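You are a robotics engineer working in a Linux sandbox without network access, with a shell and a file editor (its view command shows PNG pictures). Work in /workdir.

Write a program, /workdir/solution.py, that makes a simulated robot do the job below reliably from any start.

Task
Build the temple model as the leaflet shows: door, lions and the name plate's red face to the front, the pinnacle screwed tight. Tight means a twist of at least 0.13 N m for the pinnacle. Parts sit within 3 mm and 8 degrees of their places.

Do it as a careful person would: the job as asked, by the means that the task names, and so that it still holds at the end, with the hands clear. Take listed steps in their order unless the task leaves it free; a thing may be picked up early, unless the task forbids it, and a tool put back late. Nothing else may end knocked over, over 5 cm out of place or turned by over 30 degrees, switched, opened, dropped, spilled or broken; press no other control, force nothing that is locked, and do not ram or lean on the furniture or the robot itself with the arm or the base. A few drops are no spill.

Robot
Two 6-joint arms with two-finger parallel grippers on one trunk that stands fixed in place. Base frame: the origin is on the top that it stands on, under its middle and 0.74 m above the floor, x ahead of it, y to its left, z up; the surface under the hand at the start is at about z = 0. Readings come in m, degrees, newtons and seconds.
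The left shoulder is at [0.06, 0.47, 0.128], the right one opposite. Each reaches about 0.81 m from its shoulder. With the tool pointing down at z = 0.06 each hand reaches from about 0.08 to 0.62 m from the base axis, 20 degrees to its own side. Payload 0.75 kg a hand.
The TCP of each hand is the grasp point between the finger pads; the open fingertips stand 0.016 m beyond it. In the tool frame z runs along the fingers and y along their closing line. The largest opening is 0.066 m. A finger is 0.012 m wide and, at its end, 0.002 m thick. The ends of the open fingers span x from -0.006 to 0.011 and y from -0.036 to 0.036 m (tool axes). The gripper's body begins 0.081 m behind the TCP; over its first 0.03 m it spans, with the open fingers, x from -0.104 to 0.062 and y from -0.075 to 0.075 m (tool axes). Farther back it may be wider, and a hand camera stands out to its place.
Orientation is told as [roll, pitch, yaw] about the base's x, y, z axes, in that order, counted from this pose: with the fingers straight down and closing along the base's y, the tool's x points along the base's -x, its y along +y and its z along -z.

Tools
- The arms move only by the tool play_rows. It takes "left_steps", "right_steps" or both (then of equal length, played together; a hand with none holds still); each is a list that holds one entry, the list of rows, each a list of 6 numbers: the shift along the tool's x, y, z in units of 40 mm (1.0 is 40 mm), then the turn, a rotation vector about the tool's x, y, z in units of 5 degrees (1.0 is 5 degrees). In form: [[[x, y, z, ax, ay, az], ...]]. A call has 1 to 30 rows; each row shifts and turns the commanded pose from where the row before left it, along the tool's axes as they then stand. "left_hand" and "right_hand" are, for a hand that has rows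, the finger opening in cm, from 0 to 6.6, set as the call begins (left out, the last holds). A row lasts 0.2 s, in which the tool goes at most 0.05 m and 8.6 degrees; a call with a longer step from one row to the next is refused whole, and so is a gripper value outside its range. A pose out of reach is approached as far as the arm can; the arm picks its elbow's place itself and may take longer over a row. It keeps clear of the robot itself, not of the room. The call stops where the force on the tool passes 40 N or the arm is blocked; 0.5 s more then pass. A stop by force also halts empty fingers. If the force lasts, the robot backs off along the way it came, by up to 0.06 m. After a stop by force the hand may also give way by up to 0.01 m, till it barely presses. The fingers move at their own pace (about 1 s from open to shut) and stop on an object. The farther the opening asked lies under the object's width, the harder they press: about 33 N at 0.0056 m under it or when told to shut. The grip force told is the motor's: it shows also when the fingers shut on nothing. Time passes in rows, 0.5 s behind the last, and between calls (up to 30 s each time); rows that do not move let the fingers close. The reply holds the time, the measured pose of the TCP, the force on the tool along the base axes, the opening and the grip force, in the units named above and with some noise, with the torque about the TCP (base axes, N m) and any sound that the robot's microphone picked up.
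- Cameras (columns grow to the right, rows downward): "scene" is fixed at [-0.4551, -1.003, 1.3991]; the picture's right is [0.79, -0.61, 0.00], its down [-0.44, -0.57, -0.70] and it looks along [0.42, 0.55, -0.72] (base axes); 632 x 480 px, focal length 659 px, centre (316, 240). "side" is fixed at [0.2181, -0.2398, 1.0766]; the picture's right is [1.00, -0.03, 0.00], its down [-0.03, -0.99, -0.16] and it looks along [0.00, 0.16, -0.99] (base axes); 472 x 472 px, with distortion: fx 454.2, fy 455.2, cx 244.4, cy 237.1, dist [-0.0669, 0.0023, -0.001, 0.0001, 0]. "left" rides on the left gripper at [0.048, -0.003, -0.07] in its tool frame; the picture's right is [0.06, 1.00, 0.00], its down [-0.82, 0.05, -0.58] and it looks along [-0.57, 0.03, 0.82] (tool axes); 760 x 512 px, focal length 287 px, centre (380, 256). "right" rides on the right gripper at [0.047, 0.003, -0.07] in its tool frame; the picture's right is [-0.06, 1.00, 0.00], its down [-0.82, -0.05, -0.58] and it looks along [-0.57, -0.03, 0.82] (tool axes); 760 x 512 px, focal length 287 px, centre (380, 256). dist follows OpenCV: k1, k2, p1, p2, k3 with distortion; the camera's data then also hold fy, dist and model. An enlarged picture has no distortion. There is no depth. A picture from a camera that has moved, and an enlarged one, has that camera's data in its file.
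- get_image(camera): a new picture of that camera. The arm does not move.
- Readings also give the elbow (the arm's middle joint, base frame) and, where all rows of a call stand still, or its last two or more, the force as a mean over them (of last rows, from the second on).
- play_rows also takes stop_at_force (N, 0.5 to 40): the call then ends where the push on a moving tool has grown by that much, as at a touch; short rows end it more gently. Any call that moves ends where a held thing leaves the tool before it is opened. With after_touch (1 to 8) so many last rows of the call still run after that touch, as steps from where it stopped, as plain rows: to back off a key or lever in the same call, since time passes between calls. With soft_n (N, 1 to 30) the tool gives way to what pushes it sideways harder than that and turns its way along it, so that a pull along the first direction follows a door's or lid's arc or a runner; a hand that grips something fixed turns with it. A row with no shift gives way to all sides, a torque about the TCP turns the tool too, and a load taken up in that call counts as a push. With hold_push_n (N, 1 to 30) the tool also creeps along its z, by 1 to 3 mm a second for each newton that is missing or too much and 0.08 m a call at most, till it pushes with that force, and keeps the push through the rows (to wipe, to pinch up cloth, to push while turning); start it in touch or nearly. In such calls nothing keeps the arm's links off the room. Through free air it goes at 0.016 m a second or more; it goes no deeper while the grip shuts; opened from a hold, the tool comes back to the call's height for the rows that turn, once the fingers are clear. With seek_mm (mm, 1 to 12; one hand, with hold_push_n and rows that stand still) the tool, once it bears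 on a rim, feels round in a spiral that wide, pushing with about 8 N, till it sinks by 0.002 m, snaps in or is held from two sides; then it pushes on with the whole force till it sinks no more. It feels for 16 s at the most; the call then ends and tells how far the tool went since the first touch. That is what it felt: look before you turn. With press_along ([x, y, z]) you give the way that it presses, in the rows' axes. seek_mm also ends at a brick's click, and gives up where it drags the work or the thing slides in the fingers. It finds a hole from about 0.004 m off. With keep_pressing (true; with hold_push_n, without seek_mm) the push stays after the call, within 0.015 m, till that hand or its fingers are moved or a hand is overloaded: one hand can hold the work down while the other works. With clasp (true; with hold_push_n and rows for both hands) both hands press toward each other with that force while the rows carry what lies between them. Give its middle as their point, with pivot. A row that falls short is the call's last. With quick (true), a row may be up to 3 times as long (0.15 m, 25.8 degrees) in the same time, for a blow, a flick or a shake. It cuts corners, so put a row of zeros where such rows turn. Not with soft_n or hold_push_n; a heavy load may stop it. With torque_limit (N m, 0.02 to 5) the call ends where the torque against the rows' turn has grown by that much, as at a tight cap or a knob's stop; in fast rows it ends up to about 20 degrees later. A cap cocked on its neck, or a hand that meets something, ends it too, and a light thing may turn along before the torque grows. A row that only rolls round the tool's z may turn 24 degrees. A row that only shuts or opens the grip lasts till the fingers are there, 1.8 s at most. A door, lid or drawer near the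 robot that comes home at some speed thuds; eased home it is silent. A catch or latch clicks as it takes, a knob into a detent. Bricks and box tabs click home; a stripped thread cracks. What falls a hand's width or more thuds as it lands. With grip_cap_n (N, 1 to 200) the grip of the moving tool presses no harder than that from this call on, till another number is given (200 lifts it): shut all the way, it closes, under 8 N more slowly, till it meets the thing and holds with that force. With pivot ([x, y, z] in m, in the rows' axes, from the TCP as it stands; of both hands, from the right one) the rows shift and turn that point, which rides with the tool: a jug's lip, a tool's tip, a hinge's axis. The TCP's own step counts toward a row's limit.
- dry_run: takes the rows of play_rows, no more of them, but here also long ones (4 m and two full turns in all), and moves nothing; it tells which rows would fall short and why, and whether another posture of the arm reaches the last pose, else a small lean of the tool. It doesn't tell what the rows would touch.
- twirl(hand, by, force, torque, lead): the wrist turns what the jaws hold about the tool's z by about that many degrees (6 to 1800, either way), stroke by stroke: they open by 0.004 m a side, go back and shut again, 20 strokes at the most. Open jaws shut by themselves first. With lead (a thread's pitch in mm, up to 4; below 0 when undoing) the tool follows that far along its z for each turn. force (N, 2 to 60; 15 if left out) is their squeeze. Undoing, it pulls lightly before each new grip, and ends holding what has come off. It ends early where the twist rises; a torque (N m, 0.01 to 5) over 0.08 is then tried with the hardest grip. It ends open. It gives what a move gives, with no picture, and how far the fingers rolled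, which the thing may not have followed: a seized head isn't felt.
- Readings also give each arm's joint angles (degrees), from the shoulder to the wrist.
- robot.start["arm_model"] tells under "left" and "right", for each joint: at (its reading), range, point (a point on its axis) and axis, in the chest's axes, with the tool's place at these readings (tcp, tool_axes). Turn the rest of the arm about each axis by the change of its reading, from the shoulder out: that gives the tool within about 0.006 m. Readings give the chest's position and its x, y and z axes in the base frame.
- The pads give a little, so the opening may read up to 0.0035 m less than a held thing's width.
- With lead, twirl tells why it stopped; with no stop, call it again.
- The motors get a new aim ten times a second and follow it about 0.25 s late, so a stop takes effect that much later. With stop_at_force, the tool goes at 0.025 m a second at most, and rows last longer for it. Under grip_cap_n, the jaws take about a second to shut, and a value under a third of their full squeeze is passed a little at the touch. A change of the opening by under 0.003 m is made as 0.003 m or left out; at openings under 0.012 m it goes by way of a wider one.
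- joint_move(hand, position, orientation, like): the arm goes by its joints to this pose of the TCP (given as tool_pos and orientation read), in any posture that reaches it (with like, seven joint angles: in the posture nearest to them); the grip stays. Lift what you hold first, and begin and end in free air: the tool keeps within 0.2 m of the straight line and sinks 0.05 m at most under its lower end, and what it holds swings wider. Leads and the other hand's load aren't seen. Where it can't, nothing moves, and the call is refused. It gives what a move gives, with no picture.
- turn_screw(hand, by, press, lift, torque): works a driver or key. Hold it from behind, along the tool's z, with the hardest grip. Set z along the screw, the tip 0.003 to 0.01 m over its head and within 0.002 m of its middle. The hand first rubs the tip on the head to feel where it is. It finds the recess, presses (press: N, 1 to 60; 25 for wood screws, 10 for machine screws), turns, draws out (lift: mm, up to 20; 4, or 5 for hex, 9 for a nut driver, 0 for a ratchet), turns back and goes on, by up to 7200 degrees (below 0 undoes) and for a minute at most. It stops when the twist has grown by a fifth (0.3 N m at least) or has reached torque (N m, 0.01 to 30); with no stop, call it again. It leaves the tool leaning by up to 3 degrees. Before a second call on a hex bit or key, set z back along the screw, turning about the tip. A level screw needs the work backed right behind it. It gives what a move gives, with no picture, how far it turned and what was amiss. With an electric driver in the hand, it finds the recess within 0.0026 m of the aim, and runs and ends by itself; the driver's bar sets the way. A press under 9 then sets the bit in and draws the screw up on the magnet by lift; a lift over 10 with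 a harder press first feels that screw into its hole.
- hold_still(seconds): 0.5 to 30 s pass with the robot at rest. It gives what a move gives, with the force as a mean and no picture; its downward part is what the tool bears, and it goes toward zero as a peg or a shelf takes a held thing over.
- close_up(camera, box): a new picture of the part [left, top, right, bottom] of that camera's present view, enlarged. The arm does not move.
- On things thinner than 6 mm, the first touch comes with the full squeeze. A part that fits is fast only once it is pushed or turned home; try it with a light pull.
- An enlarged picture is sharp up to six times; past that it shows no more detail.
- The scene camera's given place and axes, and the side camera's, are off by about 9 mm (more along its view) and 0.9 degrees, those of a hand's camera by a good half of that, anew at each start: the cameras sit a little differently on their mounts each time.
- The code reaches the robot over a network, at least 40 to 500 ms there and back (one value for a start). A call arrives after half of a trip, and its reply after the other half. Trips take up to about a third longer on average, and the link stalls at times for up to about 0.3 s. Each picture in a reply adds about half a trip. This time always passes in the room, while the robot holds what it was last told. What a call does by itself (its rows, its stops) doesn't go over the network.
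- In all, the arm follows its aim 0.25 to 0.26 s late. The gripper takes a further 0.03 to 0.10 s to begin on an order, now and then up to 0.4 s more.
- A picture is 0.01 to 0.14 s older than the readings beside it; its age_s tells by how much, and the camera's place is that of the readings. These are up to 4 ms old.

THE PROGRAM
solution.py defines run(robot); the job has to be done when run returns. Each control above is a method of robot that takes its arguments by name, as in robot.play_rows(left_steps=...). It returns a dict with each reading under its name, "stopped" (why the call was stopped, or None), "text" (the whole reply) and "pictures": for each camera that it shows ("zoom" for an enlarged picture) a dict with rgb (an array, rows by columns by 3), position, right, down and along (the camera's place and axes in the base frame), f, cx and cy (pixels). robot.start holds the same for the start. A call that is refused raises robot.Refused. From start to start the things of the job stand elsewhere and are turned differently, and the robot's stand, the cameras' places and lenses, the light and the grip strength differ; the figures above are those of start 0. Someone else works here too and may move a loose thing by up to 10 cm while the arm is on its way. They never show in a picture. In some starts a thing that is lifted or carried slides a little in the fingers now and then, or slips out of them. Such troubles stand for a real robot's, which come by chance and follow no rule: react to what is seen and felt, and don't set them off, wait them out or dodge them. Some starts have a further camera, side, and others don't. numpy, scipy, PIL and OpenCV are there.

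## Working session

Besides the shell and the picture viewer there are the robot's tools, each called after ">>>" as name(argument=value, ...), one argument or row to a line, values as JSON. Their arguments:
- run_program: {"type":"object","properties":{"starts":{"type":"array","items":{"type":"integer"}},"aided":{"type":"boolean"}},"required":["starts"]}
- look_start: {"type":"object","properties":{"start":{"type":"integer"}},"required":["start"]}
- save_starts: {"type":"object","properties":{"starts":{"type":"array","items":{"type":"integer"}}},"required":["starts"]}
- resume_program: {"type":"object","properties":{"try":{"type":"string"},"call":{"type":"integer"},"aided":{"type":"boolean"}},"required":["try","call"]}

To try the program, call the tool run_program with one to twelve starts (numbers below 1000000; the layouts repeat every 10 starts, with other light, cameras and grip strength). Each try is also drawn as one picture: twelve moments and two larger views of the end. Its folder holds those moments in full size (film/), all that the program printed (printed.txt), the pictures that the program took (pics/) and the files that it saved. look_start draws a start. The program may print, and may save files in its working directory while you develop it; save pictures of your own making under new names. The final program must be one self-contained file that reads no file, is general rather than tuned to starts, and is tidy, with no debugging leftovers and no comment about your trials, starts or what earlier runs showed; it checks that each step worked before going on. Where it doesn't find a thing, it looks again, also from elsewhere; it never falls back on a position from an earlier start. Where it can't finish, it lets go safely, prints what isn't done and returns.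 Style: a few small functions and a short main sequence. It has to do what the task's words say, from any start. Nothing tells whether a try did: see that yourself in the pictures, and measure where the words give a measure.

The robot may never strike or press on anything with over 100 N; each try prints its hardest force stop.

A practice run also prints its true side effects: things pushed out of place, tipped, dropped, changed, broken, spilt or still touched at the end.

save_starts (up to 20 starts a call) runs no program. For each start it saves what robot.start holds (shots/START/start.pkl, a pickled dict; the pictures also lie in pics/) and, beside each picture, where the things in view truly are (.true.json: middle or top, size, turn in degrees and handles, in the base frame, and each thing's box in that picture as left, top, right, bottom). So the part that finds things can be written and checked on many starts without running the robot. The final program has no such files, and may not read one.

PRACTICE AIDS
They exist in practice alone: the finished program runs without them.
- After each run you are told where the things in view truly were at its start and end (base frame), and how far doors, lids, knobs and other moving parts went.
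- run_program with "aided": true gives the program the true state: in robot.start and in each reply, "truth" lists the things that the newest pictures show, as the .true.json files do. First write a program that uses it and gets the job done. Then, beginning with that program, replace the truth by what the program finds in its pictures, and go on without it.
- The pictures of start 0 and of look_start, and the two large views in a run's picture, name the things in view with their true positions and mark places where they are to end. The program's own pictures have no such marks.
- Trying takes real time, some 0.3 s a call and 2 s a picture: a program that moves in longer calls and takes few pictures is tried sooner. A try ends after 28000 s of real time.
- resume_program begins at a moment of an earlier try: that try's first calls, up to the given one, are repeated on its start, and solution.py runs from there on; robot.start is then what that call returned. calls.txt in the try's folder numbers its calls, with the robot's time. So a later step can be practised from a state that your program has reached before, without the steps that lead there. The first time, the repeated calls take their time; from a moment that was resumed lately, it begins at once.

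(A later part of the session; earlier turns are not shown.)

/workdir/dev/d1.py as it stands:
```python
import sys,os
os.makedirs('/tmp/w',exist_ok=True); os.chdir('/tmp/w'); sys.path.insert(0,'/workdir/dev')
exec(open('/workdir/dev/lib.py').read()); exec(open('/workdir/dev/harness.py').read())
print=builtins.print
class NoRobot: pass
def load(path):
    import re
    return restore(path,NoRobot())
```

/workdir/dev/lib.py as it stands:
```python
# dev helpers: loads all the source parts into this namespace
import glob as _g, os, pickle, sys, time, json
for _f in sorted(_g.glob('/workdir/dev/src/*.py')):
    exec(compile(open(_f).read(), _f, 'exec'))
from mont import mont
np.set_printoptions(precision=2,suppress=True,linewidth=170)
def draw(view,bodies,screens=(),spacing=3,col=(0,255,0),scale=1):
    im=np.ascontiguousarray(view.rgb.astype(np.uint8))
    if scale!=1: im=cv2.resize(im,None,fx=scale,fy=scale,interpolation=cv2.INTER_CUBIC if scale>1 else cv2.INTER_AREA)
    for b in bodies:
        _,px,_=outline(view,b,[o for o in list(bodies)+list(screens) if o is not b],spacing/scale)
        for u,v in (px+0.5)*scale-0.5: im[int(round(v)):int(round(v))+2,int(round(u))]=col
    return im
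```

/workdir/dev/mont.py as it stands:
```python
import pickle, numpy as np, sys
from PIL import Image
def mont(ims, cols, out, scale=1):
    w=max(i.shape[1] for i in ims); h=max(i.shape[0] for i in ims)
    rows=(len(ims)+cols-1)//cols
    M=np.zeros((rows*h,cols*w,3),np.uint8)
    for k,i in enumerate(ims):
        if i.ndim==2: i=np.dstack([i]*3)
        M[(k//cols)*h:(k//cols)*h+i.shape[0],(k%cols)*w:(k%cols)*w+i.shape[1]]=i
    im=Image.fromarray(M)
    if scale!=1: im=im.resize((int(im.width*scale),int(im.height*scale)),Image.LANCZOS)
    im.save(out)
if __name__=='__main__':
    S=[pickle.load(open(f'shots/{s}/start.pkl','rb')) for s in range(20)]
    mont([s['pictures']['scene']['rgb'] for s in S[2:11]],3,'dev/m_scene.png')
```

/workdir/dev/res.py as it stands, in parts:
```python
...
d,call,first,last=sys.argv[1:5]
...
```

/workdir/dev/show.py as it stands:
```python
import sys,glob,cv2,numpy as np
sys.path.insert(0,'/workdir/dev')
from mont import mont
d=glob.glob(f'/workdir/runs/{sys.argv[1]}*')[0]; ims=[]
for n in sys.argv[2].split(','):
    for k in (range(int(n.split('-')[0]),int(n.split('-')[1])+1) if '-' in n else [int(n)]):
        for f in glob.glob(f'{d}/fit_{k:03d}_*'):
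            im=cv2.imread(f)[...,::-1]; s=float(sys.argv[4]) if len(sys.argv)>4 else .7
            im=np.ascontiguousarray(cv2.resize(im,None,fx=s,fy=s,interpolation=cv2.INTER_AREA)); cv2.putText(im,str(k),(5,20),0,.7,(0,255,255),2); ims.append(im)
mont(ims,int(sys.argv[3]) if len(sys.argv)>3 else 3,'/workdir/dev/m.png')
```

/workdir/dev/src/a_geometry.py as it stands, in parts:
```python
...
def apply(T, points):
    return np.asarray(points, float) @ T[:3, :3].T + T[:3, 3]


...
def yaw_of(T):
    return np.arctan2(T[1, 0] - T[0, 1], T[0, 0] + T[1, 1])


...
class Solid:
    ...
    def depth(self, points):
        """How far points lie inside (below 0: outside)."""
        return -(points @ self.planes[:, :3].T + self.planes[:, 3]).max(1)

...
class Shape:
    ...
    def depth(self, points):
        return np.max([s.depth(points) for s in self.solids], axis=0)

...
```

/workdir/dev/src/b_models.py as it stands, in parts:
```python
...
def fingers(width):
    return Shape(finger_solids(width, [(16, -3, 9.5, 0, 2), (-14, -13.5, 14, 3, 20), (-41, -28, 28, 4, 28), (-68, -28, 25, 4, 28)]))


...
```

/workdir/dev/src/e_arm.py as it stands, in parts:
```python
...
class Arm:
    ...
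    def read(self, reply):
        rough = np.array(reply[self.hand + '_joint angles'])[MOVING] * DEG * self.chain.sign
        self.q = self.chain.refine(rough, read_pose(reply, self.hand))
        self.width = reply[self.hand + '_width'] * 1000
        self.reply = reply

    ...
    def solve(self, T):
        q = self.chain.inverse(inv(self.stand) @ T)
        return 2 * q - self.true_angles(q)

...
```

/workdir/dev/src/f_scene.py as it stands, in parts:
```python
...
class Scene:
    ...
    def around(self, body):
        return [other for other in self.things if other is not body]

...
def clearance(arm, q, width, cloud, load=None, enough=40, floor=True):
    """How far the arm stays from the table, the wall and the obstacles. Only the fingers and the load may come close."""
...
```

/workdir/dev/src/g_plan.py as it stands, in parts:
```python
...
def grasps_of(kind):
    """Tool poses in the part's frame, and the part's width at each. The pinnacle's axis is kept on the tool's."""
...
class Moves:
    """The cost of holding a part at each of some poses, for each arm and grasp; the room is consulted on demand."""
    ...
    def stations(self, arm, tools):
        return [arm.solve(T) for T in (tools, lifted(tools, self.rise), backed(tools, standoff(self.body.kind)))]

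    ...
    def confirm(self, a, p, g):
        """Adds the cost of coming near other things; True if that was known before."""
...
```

```bash
cd /workdir/runs; for s in 40 47; do echo == $s; awk '/CHECKPOINT.*survey/,0' 022_start$s/log.txt | sed 's/ t=[0-9]* r=[0-9]*//' | cut -c1-150 | grep -v "  go \|grip\|fit .*base\|  measure\|settle True" | head -95; done
```

```text
== 40
[123] CHECKPOINT 123 survey
[123] ERR 0
[123]  front name plate [0. 0.]
[127]  front name plate [0.   0.41]
[127] PLAN name plate [469.  92.   5.] ('left', 'lean', 0, array([178., -49.,   9.]), True)
[129]   fit 41 measure name_plate left m=0.83 s=1.30 [ 0.04 -1.05 -3.16 -0.84 -1.31  1.22]
[133]   fit 42 look_at_load name_plate left m=0.71 s=0.81 [ 0.18  0.7  -0.    0.51 -0.02  0.09]
[133]   fit 43 look_at_load name_plate left m=0.79 [ 0.22 -0.23 -0.65  0.53  0.18 -0.07]
[133]   SLID name plate [ 0.06 -1.61 -3.58 -3.44  0.69 -0.08]
[136]   fit 44 look_at_load name_plate left m=0.86 s=0.99 [-0.13 -0.06 -0.02 -0.35  0.42  0.17]
[136]   fit 45 look_at_load name_plate left m=0.89 [-0.12  0.09  0.13  0.41  0.52  0.07]
[136]   LOAD name plate [-0.13 -0.06 -0.02 -0.35  0.42  0.17]
[144]  enter [ 0.09 -0.22 -5.42 -0.25  0.    0.02] F [1.6, -4.1, 8.4]
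[145]  down [ 0.12 -1.39 -2.13 -0.45 -0.08 -0.02] [2.8, -8.4, 11.1]
[150]   fit 48 measure name_plate left m=0.90 [-2.07 -0.02 -0.69 -0.08  5.14  0.12]
[150] SEAT name plate True [-0.33  0.01 -0.05  0.04  0.68  0.29]
[150] CHECKPOINT 150 step 5 name plate
[150] TRUTH [('name ', [0.178, -0.05, 0.024], -90.0, 0), ('templ', [0.278, -0.05, 0.033], -90.0, 0)]
[150] ERR 2
[151] PLAN name plate [178. -49.   9.] ('right', 'lean', 0, array([179., -49.,   9.]), True)
[154]   fit 49 measure name_plate right m=0.90 [ 1.06 -0.22 -0.12 -0.08 -0.39 -0.04]
[158]   fit 50 look_at_load name_plate right m=0.93 s=1.13 [-0.14  0.26  0.    0.03  0.39 -0.05]
[158]   fit 51 look_at_load name_plate right m=0.93 [-0.23 -0.93 -0.   -0.7   0.48 -0.52]
[158]   LOAD name plate [-0.14  0.26  0.    0.03  0.38 -0.05]
[161]   fit 52 look_at_load name_plate right m=0.91 s=1.14 [-0.02 -0.01  0.08  0.01 -0.01 -0.18]
[161]   fit 53 look_at_load name_plate right m=0.74 [ 0.12 -0.26 -0.44  0.49  0.12 -0.08]
[161]   LOAD name plate [-0.02 -0.01  0.08  0.01 -0.01 -0.18]
[167]  enter [ 0.06 -0.34 -7.81 -0.02  0.43 -0.04] F [-0.8, 0.1, 12.0]
[168]  down [ 0.19 -0.21  0.3   0.09  0.13  0.06] [1.1, 5.0, 14.2]
[173]   fit 56 measure name_plate right m=0.24 [ 1.03  0.53 -0.82 -0.44 -0.14 -1.17]
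[173]   fit 57 measure name_plate right m=0.63 s=0.90 [ 0.55  0.15 -2.38 -3.64  2.08  2.88]
[173] SEAT name plate True [ 1.49 -0.85 -0.07 -0.31  0.26  5.4 ]
[173] CHECKPOINT 173 step 5 name plate
[173] TRUTH [('name ', [0.178, -0.053, 0.029], -90.0, 7), ('templ', [0.278, -0.05, 0.033], -90.0, 0)]
[173] ERR -2
[174] PLAN name plate [180. -49.   9.] ('right', 'lean', 0, array([177., -48.,   9.]), True)
[176]   fit 58 measure name_plate right m=0.31 [-0.29 -0.24  0.41  0.87 -0.03 -0.87]
[176]   fit 59 measure name_plate right m=0.87 s=1.06 [-1.16 -0.27 -1.29 -2.54  0.75 -2.53]
[180]   fit 60 look_at_load name_plate right m=0.82 s=0.95 [ 0.04 -0.98  0.    0.19 -0.41 -0.78]
[180]   fit 61 look_at_load name_plate right m=0.84 [ 0.06  0.04 -0.15 -0.03 -0.4  -0.66]
[180]   LOAD name plate [ 0.04 -0.98  0.01  0.19 -0.42 -0.78]
[183]   fit 62 look_at_load name_plate right m=0.82 s=0.95 [-0.11 -0.02  0.04  0.1  -0.34  0.5 ]
[183]   fit 63 look_at_load name_plate right m=0.86 [ 0.02  1.04 -1.96 -1.43 -0.49  0.77]
[183]   SLID name plate [-0.03  3.68 -5.74 16.57 -0.28  0.66]
[192]  enter [ 0.22 -1.48 -5.54  0.09  0.01 -0.1 ] F [0.8, 3.1, 8.5]
[193]  down [ 0.15 -1.79 -2.26 -0.31  0.08 -0.03] [-3.3, -10.8, 6.1]
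[198]   fit 66 measure name_plate right m=0.88 [-2.46  0.71 -0.83  0.62  5.05  0.36]
[198] SEAT name plate True [-0.82  0.41 -0.19  0.08  0.59 -0.  ]
[198] CHECKPOINT 198 step 5 name plate
[198] TRUTH [('name ', [0.178, -0.05, 0.024], -90.0, 0), ('templ', [0.278, -0.05, 0.033], -90.0, 0)]
[198] ERR 3.5
[199] PLAN name plate [177. -48.   9.] ('right', 'lean', 0, array([178., -48.,   9.]), True)
[201]   fit 67 measure name_plate right m=0.92 [ 0.75 -0.21 -0.56  0.06 -0.37  0.07]
[207]   fit 68 look_at_load name_plate right m=0.93 s=1.09 [ 0.2  -0.54 -0.    0.03  0.26 -0.19]
[207]   fit 69 look_at_load name_plate right m=0.87 [ 0.18 -0.58  0.19 -0.63  0.1  -0.36]
[207]   LOAD name plate [ 0.19 -0.54 -0.    0.03  0.26 -0.19]
[210]   fit 70 look_at_load name_plate right m=0.92 s=1.16 [ 0.01 -0.    0.09  0.    0.04 -0.04]
[210]   fit 71 look_at_load name_plate right m=0.75 [ 0.02  0.47  0.17  0.26 -0.09 -0.  ]
[210]   LOAD name plate [ 0.01 -0.    0.09  0.    0.04 -0.04]
[216]  enter [-0.31  0.83 -4.    0.17  0.06  0.21] F [0.0, 2.6, 6.7]
[217]  down [ 0.19  1.78  0.42  0.27 -0.14  0.08] [1.0, 5.4, 14.2]
[222]   fit 74 measure name_plate right m=0.21 [ 0.41 -0.32 -0.24  0.04  0.03 -0.64]
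[222]   fit 75 measure name_plate right m=0.64 s=0.84 [-1.19 -4.94  1.31 -7.39 -0.85 -0.91]
[222] SEAT name plate False [ 2.23 -4.94  1.31 -7.39 -0.85 -0.91]
[223] PLAN name plate [181. -53.  10.] ('left', 'lean', 0, array([178., -48.,   9.]), True)
[226]   fit 76 measure name_plate left m=0.79 [-0.38 -1.22  0.57 -0.13 -1.35  1.36]
[230]   fit 77 look_at_load name_plate left m=0.66 s=0.93 [-0.2  -0.88 -0.   -0.01 -1.49  0.37]
[230]   fit 78 look_at_load name_plate left m=0.66 [ 0.24  0.05  0.29 -0.53 -0.85 -0.23]
[230]   LOAD name plate [-0.2  -0.88 -0.   -0.01 -1.49  0.37]
[233]   fit 79 look_at_load name_plate left m=0.78 s=1.02 [-0.01  0.04  0.71 -0.49 -0.79  0.05]
[233]   fit 80 look_at_load name_plate left m=0.78 [ 0.13 -0.62 -0.14  0.15 -0.61 -0.36]
[233]   LOAD name plate [-0.01  0.04  0.71 -0.49 -0.79  0.05]
[244]  enter [ 1.39  1.53 -7.05  0.38 -0.34 -0.02] F [-0.4, 7.4, 12.4]
[245]  down [ 1.48  1.5   1.21  0.3  -0.13 -0.12] [2.7, -5.4, 15.1]
[250]   fit 83 measure name_plate left m=0.88 [-1.86 -0.52 -0.71 -0.16  4.32 -0.24]
[250] SEAT name plate True [-0.61 -0.36 -0.12  0.01  0.61 -0.08]
[250] CHECKPOINT 250 step 5 name plate
[250] TRUTH [('name ', [0.178, -0.05, 0.024], -90.0, 0), ('templ', [0.279, -0.051, 0.033], -90.0, 0)]
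[250] ERR -3.5
[251] PLAN name plate [178. -49.   9.] ('right', 'lean', 0, array([179., -48.,   9.]), True)
[254]   fit 84 measure name_plate right m=0.88 [ 0.62  0.33 -0.19 -0.07 -0.64  0.23]
[259]   fit 85 look_at_load name_plate right m=0.93 s=1.13 [-0.05 -0.15  0.    0.02  0.28  0.05]
[259]   fit 86 look_at_load name_plate right m=0.91 [-0.08 -0.31  0.19 -0.33  0.3  -0.21]
[259]   LOAD name plate [-0.05 -0.15  0.    0.02  0.28  0.05]
[262]   fit 87 look_at_load name_plate right m=0.93 s=1.18 [-0.04 -0.17  0.04 -0.05  0.13 -0.04]
[262]   fit 88 look_at_load name_plate right m=0.79 [ 0.12 -0.28 -0.38  0.48  0.48  0.12]
[262]   LOAD name plate [-0.04 -0.17  0.04 -0.05  0.13 -0.04]
[274]   settle False 10 [-0.4   0.11 -0.76  0.89  1.14 -0.31]
[275]  enter [ 0.7   0.76  1.02 -0.6  -1.24  0.31] F [0.0, 0.9, 16.0]
[277]   fit 91 look_at_load name_plate right m=0.85 s=1.05 [ 0.47  0.04  0.26 -0.29 -0.51  0.19]
[277]   fit 92 look_at_load name_plate right m=0.88 [ 0.44 -0.14 -0.24  0.17 -0.48 -0.01]
[277]   LOAD name plate [ 0.47  0.04  0.26 -0.29 -0.51  0.19]
[288]   settle False 10 [-0.08 -0.07  1.41 -0.06 -0.2  -0.44]
[289]  enter [0.19 1.04 0.34 0.35 0.1  0.43] F [-0.5, -5.4, 15.6]
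[291]   fit 93 look_at_load name_plate right m=0.88 s=1.12 [-0.44  0.11  0.25 -0.18  0.38 -0.21]
== 47
[79] CHECKPOINT 79 survey
[79] ERR 0
[79]  front name plate [0.27 0.  ]
[79] PLAN name plate [528. 175.   5.] ('left', 'lean', 0, array([231., -52.,   9.]), True)
[81]   fit 33 measure name_plate left m=0.81 s=1.08 [ 0.46 -0.17  0.46 -0.14 -0.35  0.72]
[87]   fit 34 look_at_load name_plate left m=0.61 s=0.97 [ 0.05 -0.27  0.01  0.02  0.16  0.34]
[87]   fit 35 look_at_load name_plate left m=0.73 [ 0.2   0.22 -0.24  1.16  0.44  0.49]
[87]   SLID name plate [-0.16 -4.79 -5.07 -6.82  1.    0.51]
[90]   fit 36 look_at_load name_plate left m=0.85 s=1.11 [ 0.52  0.18  0.21 -0.79 -0.79 -0.5 ]
[90]   fit 37 look_at_load name_plate left m=0.86 [ 0.51 -0.19 -0.2   0.23 -0.81 -0.46]
[90]   LOAD name plate [ 0.52  0.18  0.21 -0.79 -0.8  -0.5 ]
[99]  enter [ 0.09  1.26 -7.37 -0.28 -0.66  0.01] F [-2.8, 10.2, 0.1]
[100]  down [ 0.23 -0.29 -1.03 -0.49 -0.07  0.09] [-6.0, 18.9, 3.3]
[105]   fit 40 measure name_plate left m=0.26 [-0.31  0.67  0.48  0.38  0.16 -0.24]
[105]   fit 41 measure name_plate left m=0.62 s=0.87 [-4.4  -0.29  1.87  2.56  6.43 -4.74]
[105] SEAT name plate False [-0.98  1.42  1.87  2.56  6.43 -4.74]
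[106] PLAN name plate [230. -51.  11.] ('left', 'lean', 0, array([231., -52.,   9.]), True)
[108]   fit 42 measure name_plate left m=0.28 [-0.05  0.04 -0.34  0.6   0.13  0.17]
[108]   fit 43 measure name_plate left m=0.73 s=1.05 [ 0.14  3.29  1.34 -1.9  -2.46  3.13]
[114]   fit 44 look_at_load name_plate left m=0.34 s=0.67 [-0.76  0.71 -0.01  0.06 -0.03 -0.34]
[114]   fit 45 look_at_load name_plate left m=0.35 [-0.04 -0.05 -0.61 -0.25 -0.28  0.91]
[114]   LOAD name plate [0. 0. 0. 0. 0. 0.]
[117]   fit 46 look_at_load name_plate left m=0.44 s=0.68 [-0.32 -0.3  -0.39  0.55 -0.69  0.02]
[117]   fit 47 look_at_load name_plate left m=0.56 [-0.36  0.02 -0.91  1.59 -0.3  -0.04]
[117]   SLID name plate [-0.32 11.88 -9.17 21.59 -0.32  0.08]
[129]   settle False 10 [-0.62 -1.34  0.71 -0.86  0.05 -0.24]
[130]  enter [ 1.2   0.21 -4.25  0.83 -0.1   0.28] F [0.5, -0.2, 11.1]
[137]   fit 50 look_at_load name_plate left m=0.58 s=0.81 [ 0.47  0.71 -1.36  2.76 -1.5   0.36]
[137]   fit 51 look_at_load name_plate left m=0.64 [ 0.35 -0.05 -0.09  0.54 -0.12  0.06]
[137]   SLID name plate [  0.34   8.65 -22.81  22.54  -0.22   0.04]
[148]   settle False 10 [ 0.81  0.28 -0.26 -0.54  0.45  0.2 ]
[149]  enter [-2.08  1.12 -9.32  0.98 -0.11 -0.4 ] F [1.2, -0.4, 4.5]
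[150]  down [-2.6  -0.18 -6.83  0.21  0.38 -0.34] [1.3, -0.4, 3.6]
[155]   fit 52 measure name_plate left m=0.23 [ 0.29  0.43  0.15 -0.04 -0.23  0.09]
[155]   fit 53 measure name_plate left m=0.47 s=0.93 [ 3.47 -0.84  0.16 -4.17 -1.38  1.94]
[155] SEAT name plate False [ 6.89 -4.26  0.16 -4.17 -1.38  1.94]
[156] PLAN name plate [238. -57.   9.] ('right', 'lean', 0, array([231., -52.,   9.]), True)
[159]   fit 54 measure name_plate right m=0.11 [-0.28 -0.09 -0.39 -0.58 -0.76  1.38]
[159]   fit 55 measure name_plate right m=0.93 s=1.26 [ 0.05  0.53 -0.04  0.28  0.21  0.5 ]
[163]   fit 56 look_at_load name_plate right m=0.67 s=0.64 [-0.15  0.28  0.01 -0.59  0.11  0.42]
[163]   fit 57 look_at_load name_plate right m=0.78 [-0.18  0.55  0.43  0.99  0.05  0.17]
[163]   SLID name plate [-0.19 -1.97  0.53 -3.01  0.07  0.01]
[166]   fit 58 look_at_load name_plate right m=0.84 s=0.58 [ 0.1   0.13  0.01  0.13 -0.29 -0.06]
[166]   fit 59 look_at_load name_plate right m=0.81 [ 0.32  0.06  0.22  0.75 -0.33 -0.2 ]
[166]   LOAD name plate [ 0.1   0.13  0.01  0.13 -0.29 -0.06]
[171]  enter [ -0.74  -0.17 -11.47  -0.28   0.58   0.27] F [1.6, 1.5, 5.9]
[172]  down [-0.02  0.93 -3.32  0.19 -0.19  0.06] [4.2, 7.9, 2.3]
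[177]   fit 62 measure name_plate right m=0.69 [-0.99 -0.27 -0.35 -0.16  1.05 -0.17]
[177] SEAT name plate True [-0.24 -0.07 -0.18 -0.03  0.01 -0.05]
[177] CHECKPOINT 177 step 5 name plate
[177] TRUTH [('name ', [0.227, -0.05, 0.024], -90.0, 0), ('templ', [0.328, -0.05, 0.033], -90.0, 0)]
[177] ERR 2
[178] PLAN name plate [232. -52.   9.] ('right', 'lean', 0, array([232., -52.,   9.]), True)
[180]   fit 63 measure name_plate right m=0.87 [-0.11  0.47 -0.18 -0.02 -0.05  0.1 ]
[185]   fit 64 look_at_load name_plate right m=0.81 s=0.99 [ 0.69  0.39  0.   -0.03 -1.01 -0.77]
[185]   fit 65 look_at_load name_plate right m=0.64 [ 0.57  0.75  0.13  0.46 -0.96 -0.93]
[185]   LOAD name plate [ 0.69  0.39  0.   -0.03 -1.02 -0.77]
[188]   fit 66 look_at_load name_plate right m=0.75 s=1.07 [-0.31 -0.11  0.11  0.03  0.29  0.38]
[188]   fit 67 look_at_load name_plate right m=0.74 [-0.15  0.69 -0.15  0.28 -0.37 -0.08]
[188]   LOAD name plate [-0.31 -0.11  0.11  0.03  0.29  0.38]
[192]  enter [-0.25  0.98 -6.75  0.21  0.29 -0.19] F [0.8, 2.4, 4.3]
[193]  down [ 0.22  1.6  -0.06  0.25 -0.1  -0.17] [0.1, 0.6, 13.2]
[198]   fit 70 measure name_plate right m=0.72 [-0.75 -0.47 -0.53  0.43  0.36  0.38]
[198] SEAT name plate True [-0.4  -0.31 -0.3   0.11 -0.04  0.12]
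[198] CHECKPOINT 198 step 5 name plate
[198] TRUTH [('name ', [0.227, -0.05, 0.024], -90.0, 0), ('templ', [0.328, -0.05, 0.033], -90.0, 0)]
[198] ERR -2
[199] PLAN name plate [232. -53.   9.] ('right', 'lean', 0, array([232., -52.,   9.]), True)
[201]   fit 71 measure name_plate right m=0.93 [-0.78  0.19  0.02 -0.18  1.62 -0.12]
[205]   fit 72 look_at_load name_plate right m=0.68 s=0.68 [ 0.56  0.34 -0.   -0.08 -0.41 -0.1 ]
[205]   fit 73 look_at_load name_plate right m=0.59 [ 0.34 -0.84  0.19  0.42 -0.07  0.58]
[205]   LOAD name plate [ 0.56  0.34  0.   -0.08 -0.41 -0.1 ]
[208]   fit 74 look_at_load name_plate right m=0.83 s=0.66 [ 0.01 -0.34  0.29 -0.54  0.06  0.25]
[208]   fit 75 look_at_load name_plate right m=0.56 [ 0.22  0.53 -0.24  1.63  1.61  0.01]
[208]   LOAD name plate [ 0.01 -0.34  0.29 -0.54  0.06  0.24]
[213]  enter [ 0.29  1.11  0.01  0.39  0.06 -0.17] F [1.0, 0.7, 15.0]
[215]   fit 78 look_at_load name_plate right m=0.67 s=0.62 [ 0.    0.22  0.13 -0.58  0.16  0.15]
[215]   fit 79 look_at_load name_plate right m=0.76 [-1.35  0.1   0.76 -1.12 -0.23 -1.52]
[215]   SLID name plate [ -1.42   4.35 -15.53  10.88  -0.42  -1.55]
[226]   settle False 10 [ 0.03 -0.02 -0.81  0.69 -0.07  0.14]
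[227]  enter [-0.84 -1.06 -7.93 -1.37  0.44 -0.14] F [0.8, -0.8, 2.4]
[228]  down [-0.49 -0.68 -5.35  0.07  0.08  0.01] [5.8, 16.6, -2.2]
[233]   fit 80 measure name_plate right m=0.72 [-4.52  1.29  0.77  0.96  5.67  0.78]
[233] SEAT name plate True [-1.22  0.39  0.05  0.09  0.36  0.1 ]
[233] CHECKPOINT 233 step 5 name plate
[233] TRUTH [('name ', [0.227, -0.051, 0.024], -90.0, 0), ('templ', [0.328, -0.05, 0.033], -90.0, 0)]
[233] ERR 3.5
[234] PLAN name plate [231. -52.   9.] ('right', 'lean', 0, array([233., -53.,   9.]), True)
[236]   fit 81 measure name_plate right m=0.93 [ 0.38 -0.84  0.32  0.21  1.28 -0.34]
[240]   fit 82 look_at_load name_plate right m=0.68 s=0.63 [ 0.59 -0.04  0.    0.02 -0.28 -0.18]
[240]   fit 83 look_at_load name_plate right m=0.58 [ 0.29 -0.78  0.1   0.4   0.05  0.38]
[240]   LOAD name plate [ 0.59 -0.04  0.    0.02 -0.28 -0.17]
[243]   fit 84 look_at_load name_plate right m=0.81 s=0.67 [-0.08 -0.38  0.32 -0.64  0.13  0.15]
[243]   fit 85 look_at_load name_plate right m=0.57 [-0.68 -1.07  1.25 -2.8   0.21 -0.05]
[243]   LOAD name plate [-0.08 -0.38  0.32 -0.64  0.13  0.15]
```

```bash
cd /workdir/runs; grep -h "grip 0" 022_start4*/log.txt | sed 's/.*grip//' | tr '\n' ';'; echo; for s in 43 44; do echo == $s; awk '/CHECKPOINT.*survey/,0' 022_start$s/log.txt | sed 's/ t=[0-9]* r=[0-9]*//' | cut -c1-150 | grep "ERR\|TRUTH\|SLID\|enter\|down\|SEAT\|PLAN\|PRINT\|LOOKED" | head -34; done; cd ../dev; python show.py 022_start40 41,42,43,48,57,75 3 0.65
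```

```text
 0 -> 2.1 32.9; 0 -> 2.1 33.1; 0 -> 2.1 32.9; 0 -> 2.1 33.2; 0 -> 2.1 33.1; 0 -> 2.1 33.2; 0 -> 2.1 33.2; 0 -> 2.0 33.0; 0 -> 2.0 32.9; 0 -> 2.0 33.2; 0 -> 2.0 32.8; 0 -> 2.0 33.2; 0 -> 2.0 28.9; 0 -> 2.0 29.4; 0 -> 2.0 28.5; 0 -> 2.0 29.1; 0 -> 2.0 28.9; 0 -> 2.0 29.8; 0 -> 2.3 28.6; 0 -> 2.0 29.1; 0 -> 2.0 29.3; 0 -> 2.0 29.0; 0 -> 2.0 29.1;
== 43
[77] ERR 0
[77] PLAN name plate [591.  -6.   5.] ('left', 'lean', 44, array([ 224., -150.,    9.]), True)
[93]  enter [-0.16 -0.05 -9.18  0.46  0.27 -0.2 ] F [0.5, -0.7, 4.8]
[94]  down [ 0.97 -2.09 -0.88 -0.47 -0.17  0.17] [0.9, 1.8, 8.9]
[99] SEAT name plate True [-0.31  0.39  0.34  0.01  0.58  0.07]
[99] TRUTH [('name ', [0.229, -0.152, 0.024], -90.0, 0), ('templ', [0.329, -0.151, 0.033], -90.0, 0)]
[99] ERR 2
[100] PLAN name plate [ 223. -149.    9.] ('right', 'lean', 0, array([ 224., -150.,    9.]), True)
[114]  enter [-0.22  0.68  0.57  0.46  0.58 -0.39] F [-3.4, -5.4, 18.3]
[122]  enter [-0.2   0.35 -5.38 -0.04  0.8   0.33] F [-0.8, -0.1, 3.5]
[123]  down [ 0.92  0.79  0.55  0.32 -0.3   0.23] [0.0, -1.5, 19.3]
[128] SEAT name plate True [-0.04 -0.43 -0.13  0.14  0.21  0.32]
[128] TRUTH [('name ', [0.228, -0.151, 0.024], -90.0, 0), ('templ', [0.329, -0.151, 0.033], -90.0, 0)]
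[128] ERR -2
[129] PLAN name plate [ 223. -151.    9.] ('right', 'lean', 0, array([ 224., -150.,    9.]), True)
[135]   SLID name plate [ 0.08 -4.24 -4.18 -3.2  -0.51  0.23]
[141]  enter [-0.14 -1.03 -5.72 -0.66  0.54  0.33] F [0.7, -0.9, 7.5]
[142]  down [ 0.81  1.76  1.86  0.5  -0.45 -0.4 ] [-0.8, -2.6, 19.9]
[147] SEAT name plate False [-1.4   9.59  2.9   4.19  8.55 -4.94]
[148] PLAN name plate [ 222. -140.   12.] ('right', 'lean', 0, array([ 223., -150.,    9.]), True)
[154]   SLID name plate [ -3.36  -6.94 -24.78 -19.55   0.14   3.36]
[157]   SLID name plate [-0.07  8.58  1.24  8.25  0.57  0.  ]
[161]  enter [-1.84 -1.32 -5.68 -0.34  0.48  0.24] F [-0.6, 0.5, 5.0]
[162]  down [-0.85  0.34 -5.97 -0.19  0.02  0.1 ] [0.6, -0.1, 4.8]
[167] SEAT name plate False [ 6.86 -4.71  1.11 -6.99  0.32  0.35]
[168] PLAN name plate [ 230. -155.   10.] ('right', 'lean', 0, array([ 224., -150.,    9.]), True)
[175]   SLID name plate [-0.76  2.39  2.95  4.93  0.53 -1.82]
[182]  enter [ 0.4  -0.9  -5.   -0.47  0.56 -0.05] F [-0.7, -1.6, 7.0]
[183]  down [ 0.43  2.38 -2.59 -0.02 -0.    0.35] [-0.8, 0.5, 16.4]
[188] PRINT the name plate didn't stay where it was put
[334] PRINT the name plate is nowhere to be seen
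[433] LOOKED_FOR name plate [ 224. -150.   24.] found [624. 438.   0.] -146 0 truth [('name ', [0.227, -0.146, 0.029], -89.0, 7)]
[433] PLAN name plate [624. 438.   0.] ('left', 'lean', 0, array([105., 135.,   0.]), False)
[437] PRINT the name plate is not where it was
== 44
[153] ERR 0
[153] PLAN name plate [524.  35.   5.] None
[153] PRINT the name plate can't be taken where it is
[153] PLAN name plate [524.  35.   5.] None
[153] PRINT the name plate can't be taken where it is
[153] PLAN name plate [524.  35.   5.] None
[153] PRINT the name plate can't be taken where it is
[153] PLAN name plate [524.  35.   5.] None
[153] PRINT the name plate can't be taken where it is
[153] PLAN name plate [524.  35.   5.] None
[153] PRINT the name plate can't be taken where it is
[153] PLAN name plate [524.  35.   5.] None
[153] PRINT the name plate can't be taken where it is
[153] PLAN name plate [524.  35.   5.] None
[153] PRINT the name plate can't be taken where it is
[153] PLAN name plate [524.  35.   5.] None
[153] PRINT the name plate can't be taken where it is
```

View /workdir/dev/m.png

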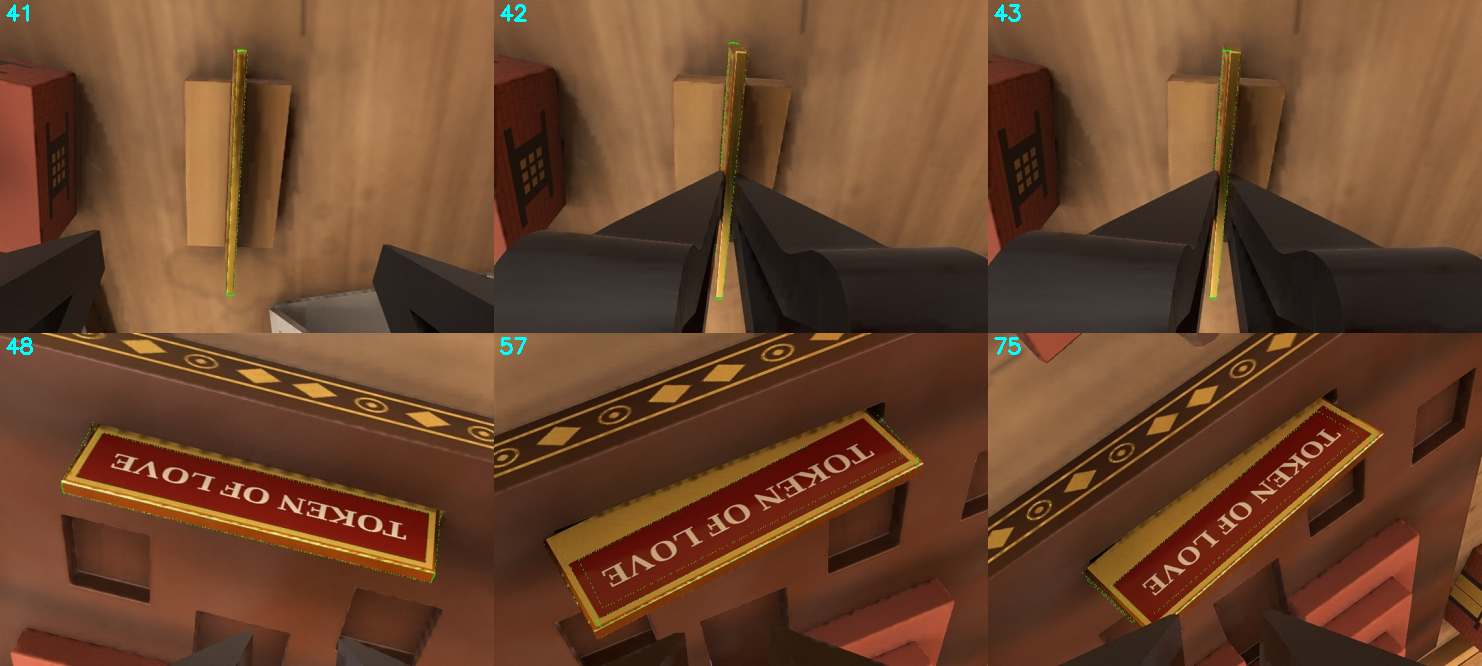

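```bash
cd /workdir/dev; export OMP_NUM_THREADS=1 OPENBLAS_NUM_THREADS=1; cat > t1.py <<'E'
exec(open('/workdir/dev/d1.py').read())
scene=load('/workdir/runs/022_start44/ck_153.pkl')
for b in scene.things: print(b.kind.name,b.T[:3,3].round(),round(yaw_of(b.T)/DEG))
body=next(b for b in scene.things if b.kind is PLATE)
here=Moves(scene,body,[body.T],25)
c0=here.cost.copy()
G,W=grasps_of(PLATE)
for a in (0,1):
    arm=scene.arms[a]
    for g in np.where(np.isfinite(c0[a,0]))[0]:
        here.confirm(a,0,g)
        q=arm.solve(body.T@G[g]); cloud=here.clouds[a]
        print(a,g,G[g][:3,3].round(),round(np.arccos(-G[g][2,2])/DEG),c0[a,0,g].round(1),here.cost[a,0,g].round(1),(q/DEG).round(),[round(clearance(arm,s,15,cloud),1) for s in here.stations(arm,body.T@G[g])])
for a in (0,1):
    arm=scene.arms[a]
    for g in range(46): print(a,g,round(np.arccos(-G[g][2,2])/DEG),(arm.solve(body.T@G[g])/DEG).round()) if g in (0,3,5,6,14,16,17,23,26,28,29,37,39,40) else 0
print(arm.chain.bend/DEG,arm.chain.upper,arm.chain.fore,arm.chain.tool,arm.chain.limits/DEG)
E
python t1.py; grep -n "find\|LOOKED" ../runs/022_start44/log.txt | cut -c1-120
```

```text
base [ 330. -149.    0.] 0
large roof [ 237. -363.   -0.] 84
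middle roof [ 356. -597.   -0.] 84
small roof [ 392. -356.   -0.] 75
ground storey [406. 219.   0.] -128
middle storey [519. 143.  -0.] 34
top storey [233.  77.  -0.] 87
stair [149. -45.   0.] -29
stupa [ 141. -169.    0.] 47
stupa [329. 179.   0.] 18
slotted block [525.  35.   0.] 152
lion [354.  63.   0.] 53
lion [280. 139.   0.] -24
pinnacle [ 193. -508.    0.] -6
lotus ring [ 469. -506.    0.] -10
leaflet [ 612. -238.    0.] 7
name plate [524.  35.   5.] -30
1 16 [-0. -4. 34.] 35 1.4 inf [ 45.  53.  48.  12.  47. -22.] [np.float64(-18.8), np.float64(-10.8), np.float64(-3.7)]
1 17 [-0. -5. 33.] 44 2.2 inf [ 44.  48.  61.  23.  31. -33.] [np.float64(-17.5), np.float64(-10.7), np.float64(0.1)]
1 18 [-0. -7. 33.] 52 4.0 inf [ 43.  46.  70.  46.  20. -56.] [np.float64(-17.5), np.float64(-10.6), np.float64(-0.4)]
1 28 [-0. -9. 31.] 35 1.4 inf [ 44.  52.  51.  12.  45. 157.] [np.float64(-18.8), np.float64(-10.8), np.float64(-3.7)]
1 29 [ -0. -10.  29.] 44 2.2 inf [ 44.  48.  63.  24.  29. 146.] [np.float64(-17.5), np.float64(-9.4), np.float64(0.4)]
1 30 [ -0. -11.  28.] 52 4.1 inf [ 43.  46.  72.  49.  19. 121.] [np.float64(-15.9), np.float64(-10.6), np.float64(-11.8)]
1 61 [ -0. -32.  34.] 25 0.8 inf [ 45.  53.  45.   7.  59. -19.] [np.float64(-11.4), np.float64(-4.1), np.float64(5.5)]
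1 62 [ -0. -34.  34.] 35 1.4 inf [ 44.  46.  62.  14.  40. -26.] [np.float64(-9.4), np.float64(0.1), np.float64(6.9)]
1 63 [ -0. -35.  33.] 44 2.5 inf [ 43.  42.  73.  29.  26. -40.] [np.float64(-7.2), np.float64(0.4), np.float64(11.5)]
1 64 [ -0. -37.  33.] 52 4.2 inf [ 42.  41.  80.  60.  17. -71.] [np.float64(-7.1), np.float64(1.6), np.float64(1.2)]
1 73 [ -0. -37.  32.] 25 0.9 inf [ 45.  51.  48.   7.  57. 161.] [np.float64(-11.4), np.float64(-4.1), np.float64(5.5)]
1 74 [ -0. -39.  31.] 35 1.4 inf [ 44.  45.  64.  15.  39. 154.] [np.float64(-9.4), np.float64(0.1), np.float64(10.7)]
1 75 [ -0. -40.  29.] 44 2.6 inf [ 43.  42.  75.  30.  25. 138.] [np.float64(-13.5), np.float64(-0.8), np.float64(-3.8)]
1 76 [ -0. -41.  28.] 52 4.3 inf [ 42.  41.  82.  63.  17. 105.] [np.float64(-20.9), np.float64(-10.6), np.float64(-18.9)]
1 109 [-0. 25. 33.] 44 2.3 inf [ 45.  56.  46.  18.  37. -27.] [np.float64(-22.3), np.float64(-17.8), np.float64(-11.2)]
1 110 [-0. 23. 33.] 52 3.6 inf [ 44.  52.  58.  34.  24. -43.] [np.float64(-26.5), np.float64(-20.4), np.float64(-10.6)]
1 111 [-0. 22. 31.] 60 5.4 inf [ 44.  51.  65.  72.  16. -81.] [np.float64(-26.5), np.float64(-22.0), np.float64(-11.4)]
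1 121 [-0. 20. 29.] 44 2.2 inf [ 45.  55.  49.  19.  35. 152.] [np.float64(-24.4), np.float64(-17.8), np.float64(-11.2)]
1 122 [-0. 19. 28.] 52 3.7 inf [ 44.  52.  60.  36.  23. 135.] [np.float64(-26.5), np.float64(-20.4), np.float64(-10.6)]
1 123 [-0. 19. 26.] 60 5.4 inf [44. 51. 67. 76. 16. 95.] [np.float64(-25.9), np.float64(-22.0), np.float64(-17.5)]
0 0 0 [ -44.   69.   12.    2.   99. -103.]
0 3 17 [ -38.   69.   12.  -15.   95. -100.]
0 5 35 [-33.  72.  12. -33.  93. -96.]
0 6 44 [-31.  74.  12. -42.  92. -93.]
0 14 17 [ -49.   70.   12.   19.  103. -105.]
0 16 35 [ -54.   72.   12.   36.  108. -106.]
0 17 44 [ -56.   74.   12.   44.  110. -106.]
0 23 0 [-45.  69.  12.   2.  99.  76.]
0 26 17 [-50.  70.  12.  19. 103.  74.]
0 28 35 [-54.  73.  12.  36. 108.  73.]
0 29 44 [-56.  74.  12.  44. 110.  74.]
0 37 17 [-39.  69.  12. -15.  95.  79.]
0 39 35 [-34.  72.  12. -33.  93.  84.]
0 40 44 [-31.  73.  12. -42.  92.  86.]
1 0 0 [ 47.  70.  12.  -1. 100. -13.]
1 3 17 [ 48.  71.  12.  -4. 115. -13.]
1 5 35 [ 49.  73.  12.  -9. 130. -14.]
1 6 44 [ 50.  75.  12. -11. 137. -16.]
1 14 17 [ 46.  69.  12.   4.  84. -14.]
1 16 35 [ 45.  53.  48.  12.  47. -22.]
1 17 44 [ 44.  48.  61.  23.  31. -33.]
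1 23 0 [ 47.  69.  12.  -1. 100. 167.]
1 26 17 [ 46.  69.  12.   4.  83. 165.]
1 28 35 [ 44.  52.  51.  12.  45. 157.]
1 29 44 [ 44.  48.  63.  24.  29. 146.]
1 37 17 [ 48.  71.  12.  -4. 115. 167.]
1 39 35 [ 49.  73.  12.  -9. 130. 165.]
1 40 44 [ 50.  75.  12. -11. 138. 164.]
11.238594127916311 305.8921868894333 299.9716986650573 199.81526468215583 [[-175.  175.]
 [-104.   70.]
 [   2.  178.]
 [-175.  175.]
 [-105.  126.]
 [-175.  175.]]
52:[78 t=126 r=119]  find leaflet 0.77 (array([ 77., 630.,   0.]), -3, 0)
53:[78 t=126 r=121]  find large roof 1.43 (array([ 238., -363.,    0.]), 84, 0)
64:[78 t=126 r=122]  find middle roof 1.25 (array([ 356., -596.,    0.]), 84, 0)
69:[78 t=126 r=124]  find small roof 1.31 (array([ 392., -356.,    0.]), 76, 0)
80:[78 t=126 r=126]  find ground storey 1.18 (array([406., 220.,   0.]), -130, 0)
87:[78 t=126 r=128]  find middle storey 1.24 (array([519., 143.,   0.]), 32, 0)
106:[78 t=126 r=130]  find top storey 1.22 (array([234.,  76.,   0.]), 89, 0)
115:[78 t=126 r=133]  find stair 1.27 (array([149., -45.,   0.]), -29, 0)
116:[78 t=126 r=136]  find stupa 1.19 (array([ 141., -169.,    0.]), 47, 0)
117:[78 t=126 r=140]  find stupa 1.16 (array([329., 179.,   0.]), 18, 0)
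118:[78 t=126 r=146]  find slotted block 1.05 (array([525.,  35.,   0.]), 152, 0)
119:[78 t=126 r=152]  find name plate 0.99 (array([524.,  35.,   5.]), -30, 0)
120:[78 t=126 r=157]  find lion 1.05 (array([354.,  63.,   0.]), 53, 0)
121:[78 t=126 r=162]  find lion 1.03 (array([280., 139.,   0.]), -24, 0)
122:[78 t=126 r=165]  find pinnacle 1.09 (array([ 193., -508.,    0.]), -6, 0)
123:[78 t=126 r=168]  find lotus ring 1.37 (array([ 469., -506.,    0.]), -10, 0)
128:[88 t=173 r=200]  find leaflet 0 None
134:[104 t=199 r=229]  find leaflet 0.71 (array([183., 647.,   0.]), 89, 0)
152:[153 t=270 r=303]  find leaflet 1.35 (array([ 612., -238.,    0.]), 7, 0)
153:[153 t=270 r=303] LOOKED_FOR leaflet [ 77. 630.   0.] found [ 612. -238.    0.] 7 0 truth [('leafl', [0.608, -0.242,
```

```bash
cd /workdir/dev; export OMP_NUM_THREADS=1 OPENBLAS_NUM_THREADS=1; cat > t1.py <<'E'
exec(open('/workdir/dev/d1.py').read())
scene=load('/workdir/runs/022_start44/ck_153.pkl')
body=next(b for b in scene.things if b.kind is PLATE)
G,W=grasps_of(PLATE)
for g in (16,17,62,63,64,74,75):
    T=body.T@G[g]; out=[]
    for i,s in enumerate(fingers(15).solids+GRIPPER_BODY):
        for b in scene.around(body):
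            P=apply(b.T,b.shape.cloud); d=-s.depth(apply(inv(T),P))
            if d.min()<8: out.append((i,b.kind.name,round(d.min(),1),apply(inv(T),P[d.argmin()]).round(),P[d.argmin()].round()))
    print(g,out)
E
python t1.py; python - <<'E'
import json,glob
for n in range(10):
    seen={}
    for f in glob.glob(f'/workdir/shots/{n}/pics/*.true.json'):
        for t in json.load(open(f))['things']: seen[t['name']]=t
    print(n,[(k[:5],seen[k]['centre'],seen[k]['yaw']) for k in ('name plate','leaflet') if k in seen], seen.get('leaflet',{}).get('size'))
E
```

```text
16 [(0, 'slotted block', np.float64(5.0), array([14., -3., 21.]), array([525.,  31.,  14.])), (1, 'leaflet', np.float64(5.6), array([ 34., -42., -45.]), array([532., -36.,  56.])), (2, 'leaflet', np.float64(6.7), array([ 24., -42., -58.]), array([532., -36.,  73.])), (3, 'slotted block', np.float64(5.1), array([14., 12., 21.]), array([512.,  38.,  14.])), (6, 'leaflet', np.float64(-12.8), array([ -6., -58., -81.]), array([552., -34., 108.]))]
17 [(0, 'slotted block', np.float64(4.9), array([14., -8., 21.]), array([531.,  30.,  14.])), (1, 'leaflet', np.float64(7.6), array([ 25., -42., -49.]), array([532., -36.,  56.])), (2, 'leaflet', np.float64(1.7), array([ 24., -37., -55.]), array([526., -37.,  62.])), (3, 'slotted block', np.float64(5.0), array([14.,  7., 21.]), array([518.,  37.,  14.])), (6, 'leaflet', np.float64(-11.5), array([  1., -64., -83.]), array([548., -52.,  97.]))]
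62 [(0, 'slotted block', np.float64(7.1), array([11., -4., 23.]), array([513.,   7.,  14.])), (0, 'leaflet', np.float64(5.9), array([ 21., -36., -19.]), array([525., -37.,  43.])), (1, 'leaflet', np.float64(0.8), array([ 18., -32., -27.]), array([520., -37.,  51.])), (2, 'leaflet', np.float64(6.2), array([ 15., -42., -38.]), array([527., -45.,  61.])), (3, 'slotted block', np.float64(6.8), array([11., 12., 23.]), array([498.,  15.,  14.])), (6, 'leaflet', np.float64(-3.4), array([ -8., -70., -71.]), array([552., -59., 102.]))]
63 [(0, 'slotted block', np.float64(5.8), array([13., -4., 22.]), array([513.,   7.,  14.])), (0, 'leaflet', np.float64(7.5), array([ 16., -36., -21.]), array([525., -37.,  43.])), (1, 'leaflet', np.float64(-1.4), array([ 19., -29., -26.]), array([516., -38.,  44.])), (2, 'leaflet', np.float64(6.2), array([  7., -42., -39.]), array([527., -45.,  61.])), (3, 'slotted block', np.float64(5.5), array([13., 12., 22.]), array([498.,  15.,  14.])), (6, 'leaflet', np.float64(-1.2), array([  7., -72., -69.]), array([543., -78.,  83.]))]
64 [(0, 'slotted block', np.float64(5.0), array([14., -4., 21.]), array([513.,   7.,  14.])), (0, 'leaflet', np.float64(7.2), array([ 19., -37., -16.]), array([526., -37.,  33.])), (1, 'leaflet', np.float64(-2.3), array([ 13., -29., -28.]), array([516., -38.,  44.])), (2, 'leaflet', np.float64(5.1), array([ 15., -37., -36.]), array([520., -48.,  48.])), (3, 'slotted block', np.float64(4.9), array([14.,  3., 21.]), array([507.,  11.,  14.])), (6, 'leaflet', np.float64(-1.1), array([ -4., -72., -69.]), array([543., -78.,  83.])), (9, 'base', np.float64(2.5), array([ 73.,  16., -60.]), array([446., -69.,  17.]))]
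74 [(0, 'slotted block', np.float64(6.8), array([ -5., -12.,  23.]), array([498.,  15.,  14.])), (3, 'slotted block', np.float64(7.1), array([-5.,  4., 23.]), array([513.,   7.,  14.])), (3, 'leaflet', np.float64(5.2), array([-15.,  36., -19.]), array([525., -37.,  43.])), (4, 'leaflet', np.float64(-0.2), array([-18.,  29., -23.]), array([516., -38.,  44.])), (5, 'leaflet', np.float64(6.2), array([ -9.,  42., -38.]), array([527., -45.,  61.])), (6, 'leaflet', np.float64(-3.4), array([ 14.,  70., -71.]), array([552., -59., 102.])), (8, 'base', np.float64(5.6), array([-109.,  -29.,  -94.]), array([ 409., -109.,   51.]))]
75 [(0, 'slotted block', np.float64(5.6), array([ -7., -12.,  22.]), array([498.,  15.,  14.])), (3, 'slotted block', np.float64(5.8), array([-7.,  4., 22.]), array([513.,   7.,  14.])), (3, 'leaflet', np.float64(5.7), array([-21.,  27., -20.]), array([514., -38.,  34.])), (4, 'leaflet', np.float64(-1.7), array([-13.,  29., -26.]), array([516., -38.,  44.])), (5, 'leaflet', np.float64(6.2), array([ -1.,  42., -39.]), array([527., -45.,  61.])), (6, 'leaflet', np.float64(-1.2), array([ -1.,  72., -69.]), array([543., -78.,  83.])), (8, 'base', np.float64(-7.5), array([ -97.,  -15., -103.]), array([ 422., -115.,   41.]))]
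0 [('name ', [0.468, 0.092, 0.02], -97.0)] None
1 [('name ', [0.396, 0.136, 0.02], -107.0), ('leafl', [0.619, -0.23, 0.133], -90.0)] [0.42, 0.193, 0.265]
2 [('name ', [0.519, 0.08, 0.02], -66.0)] None
3 [('name ', [0.596, -0.007, 0.02], -77.0)] None
4 [('name ', [0.524, 0.032, 0.02], -119.0)] None
5 [('name ', [0.483, 0.122, 0.02], -73.0)] None
6 [('name ', [0.526, 0.046, 0.02], -88.0), ('leafl', [0.645, -0.228, 0.133], -91.0)] [0.42, 0.193, 0.265]
7 [('name ', [0.524, 0.177, 0.02], -94.0)] None
8 [('name ', [0.405, 0.022, 0.02], -94.0)] None
9 [('name ', [0.505, 0.168, 0.02], -100.0), ('leafl', [0.634, -0.126, 0.133], -93.0)] [0.42, 0.193, 0.265]
```

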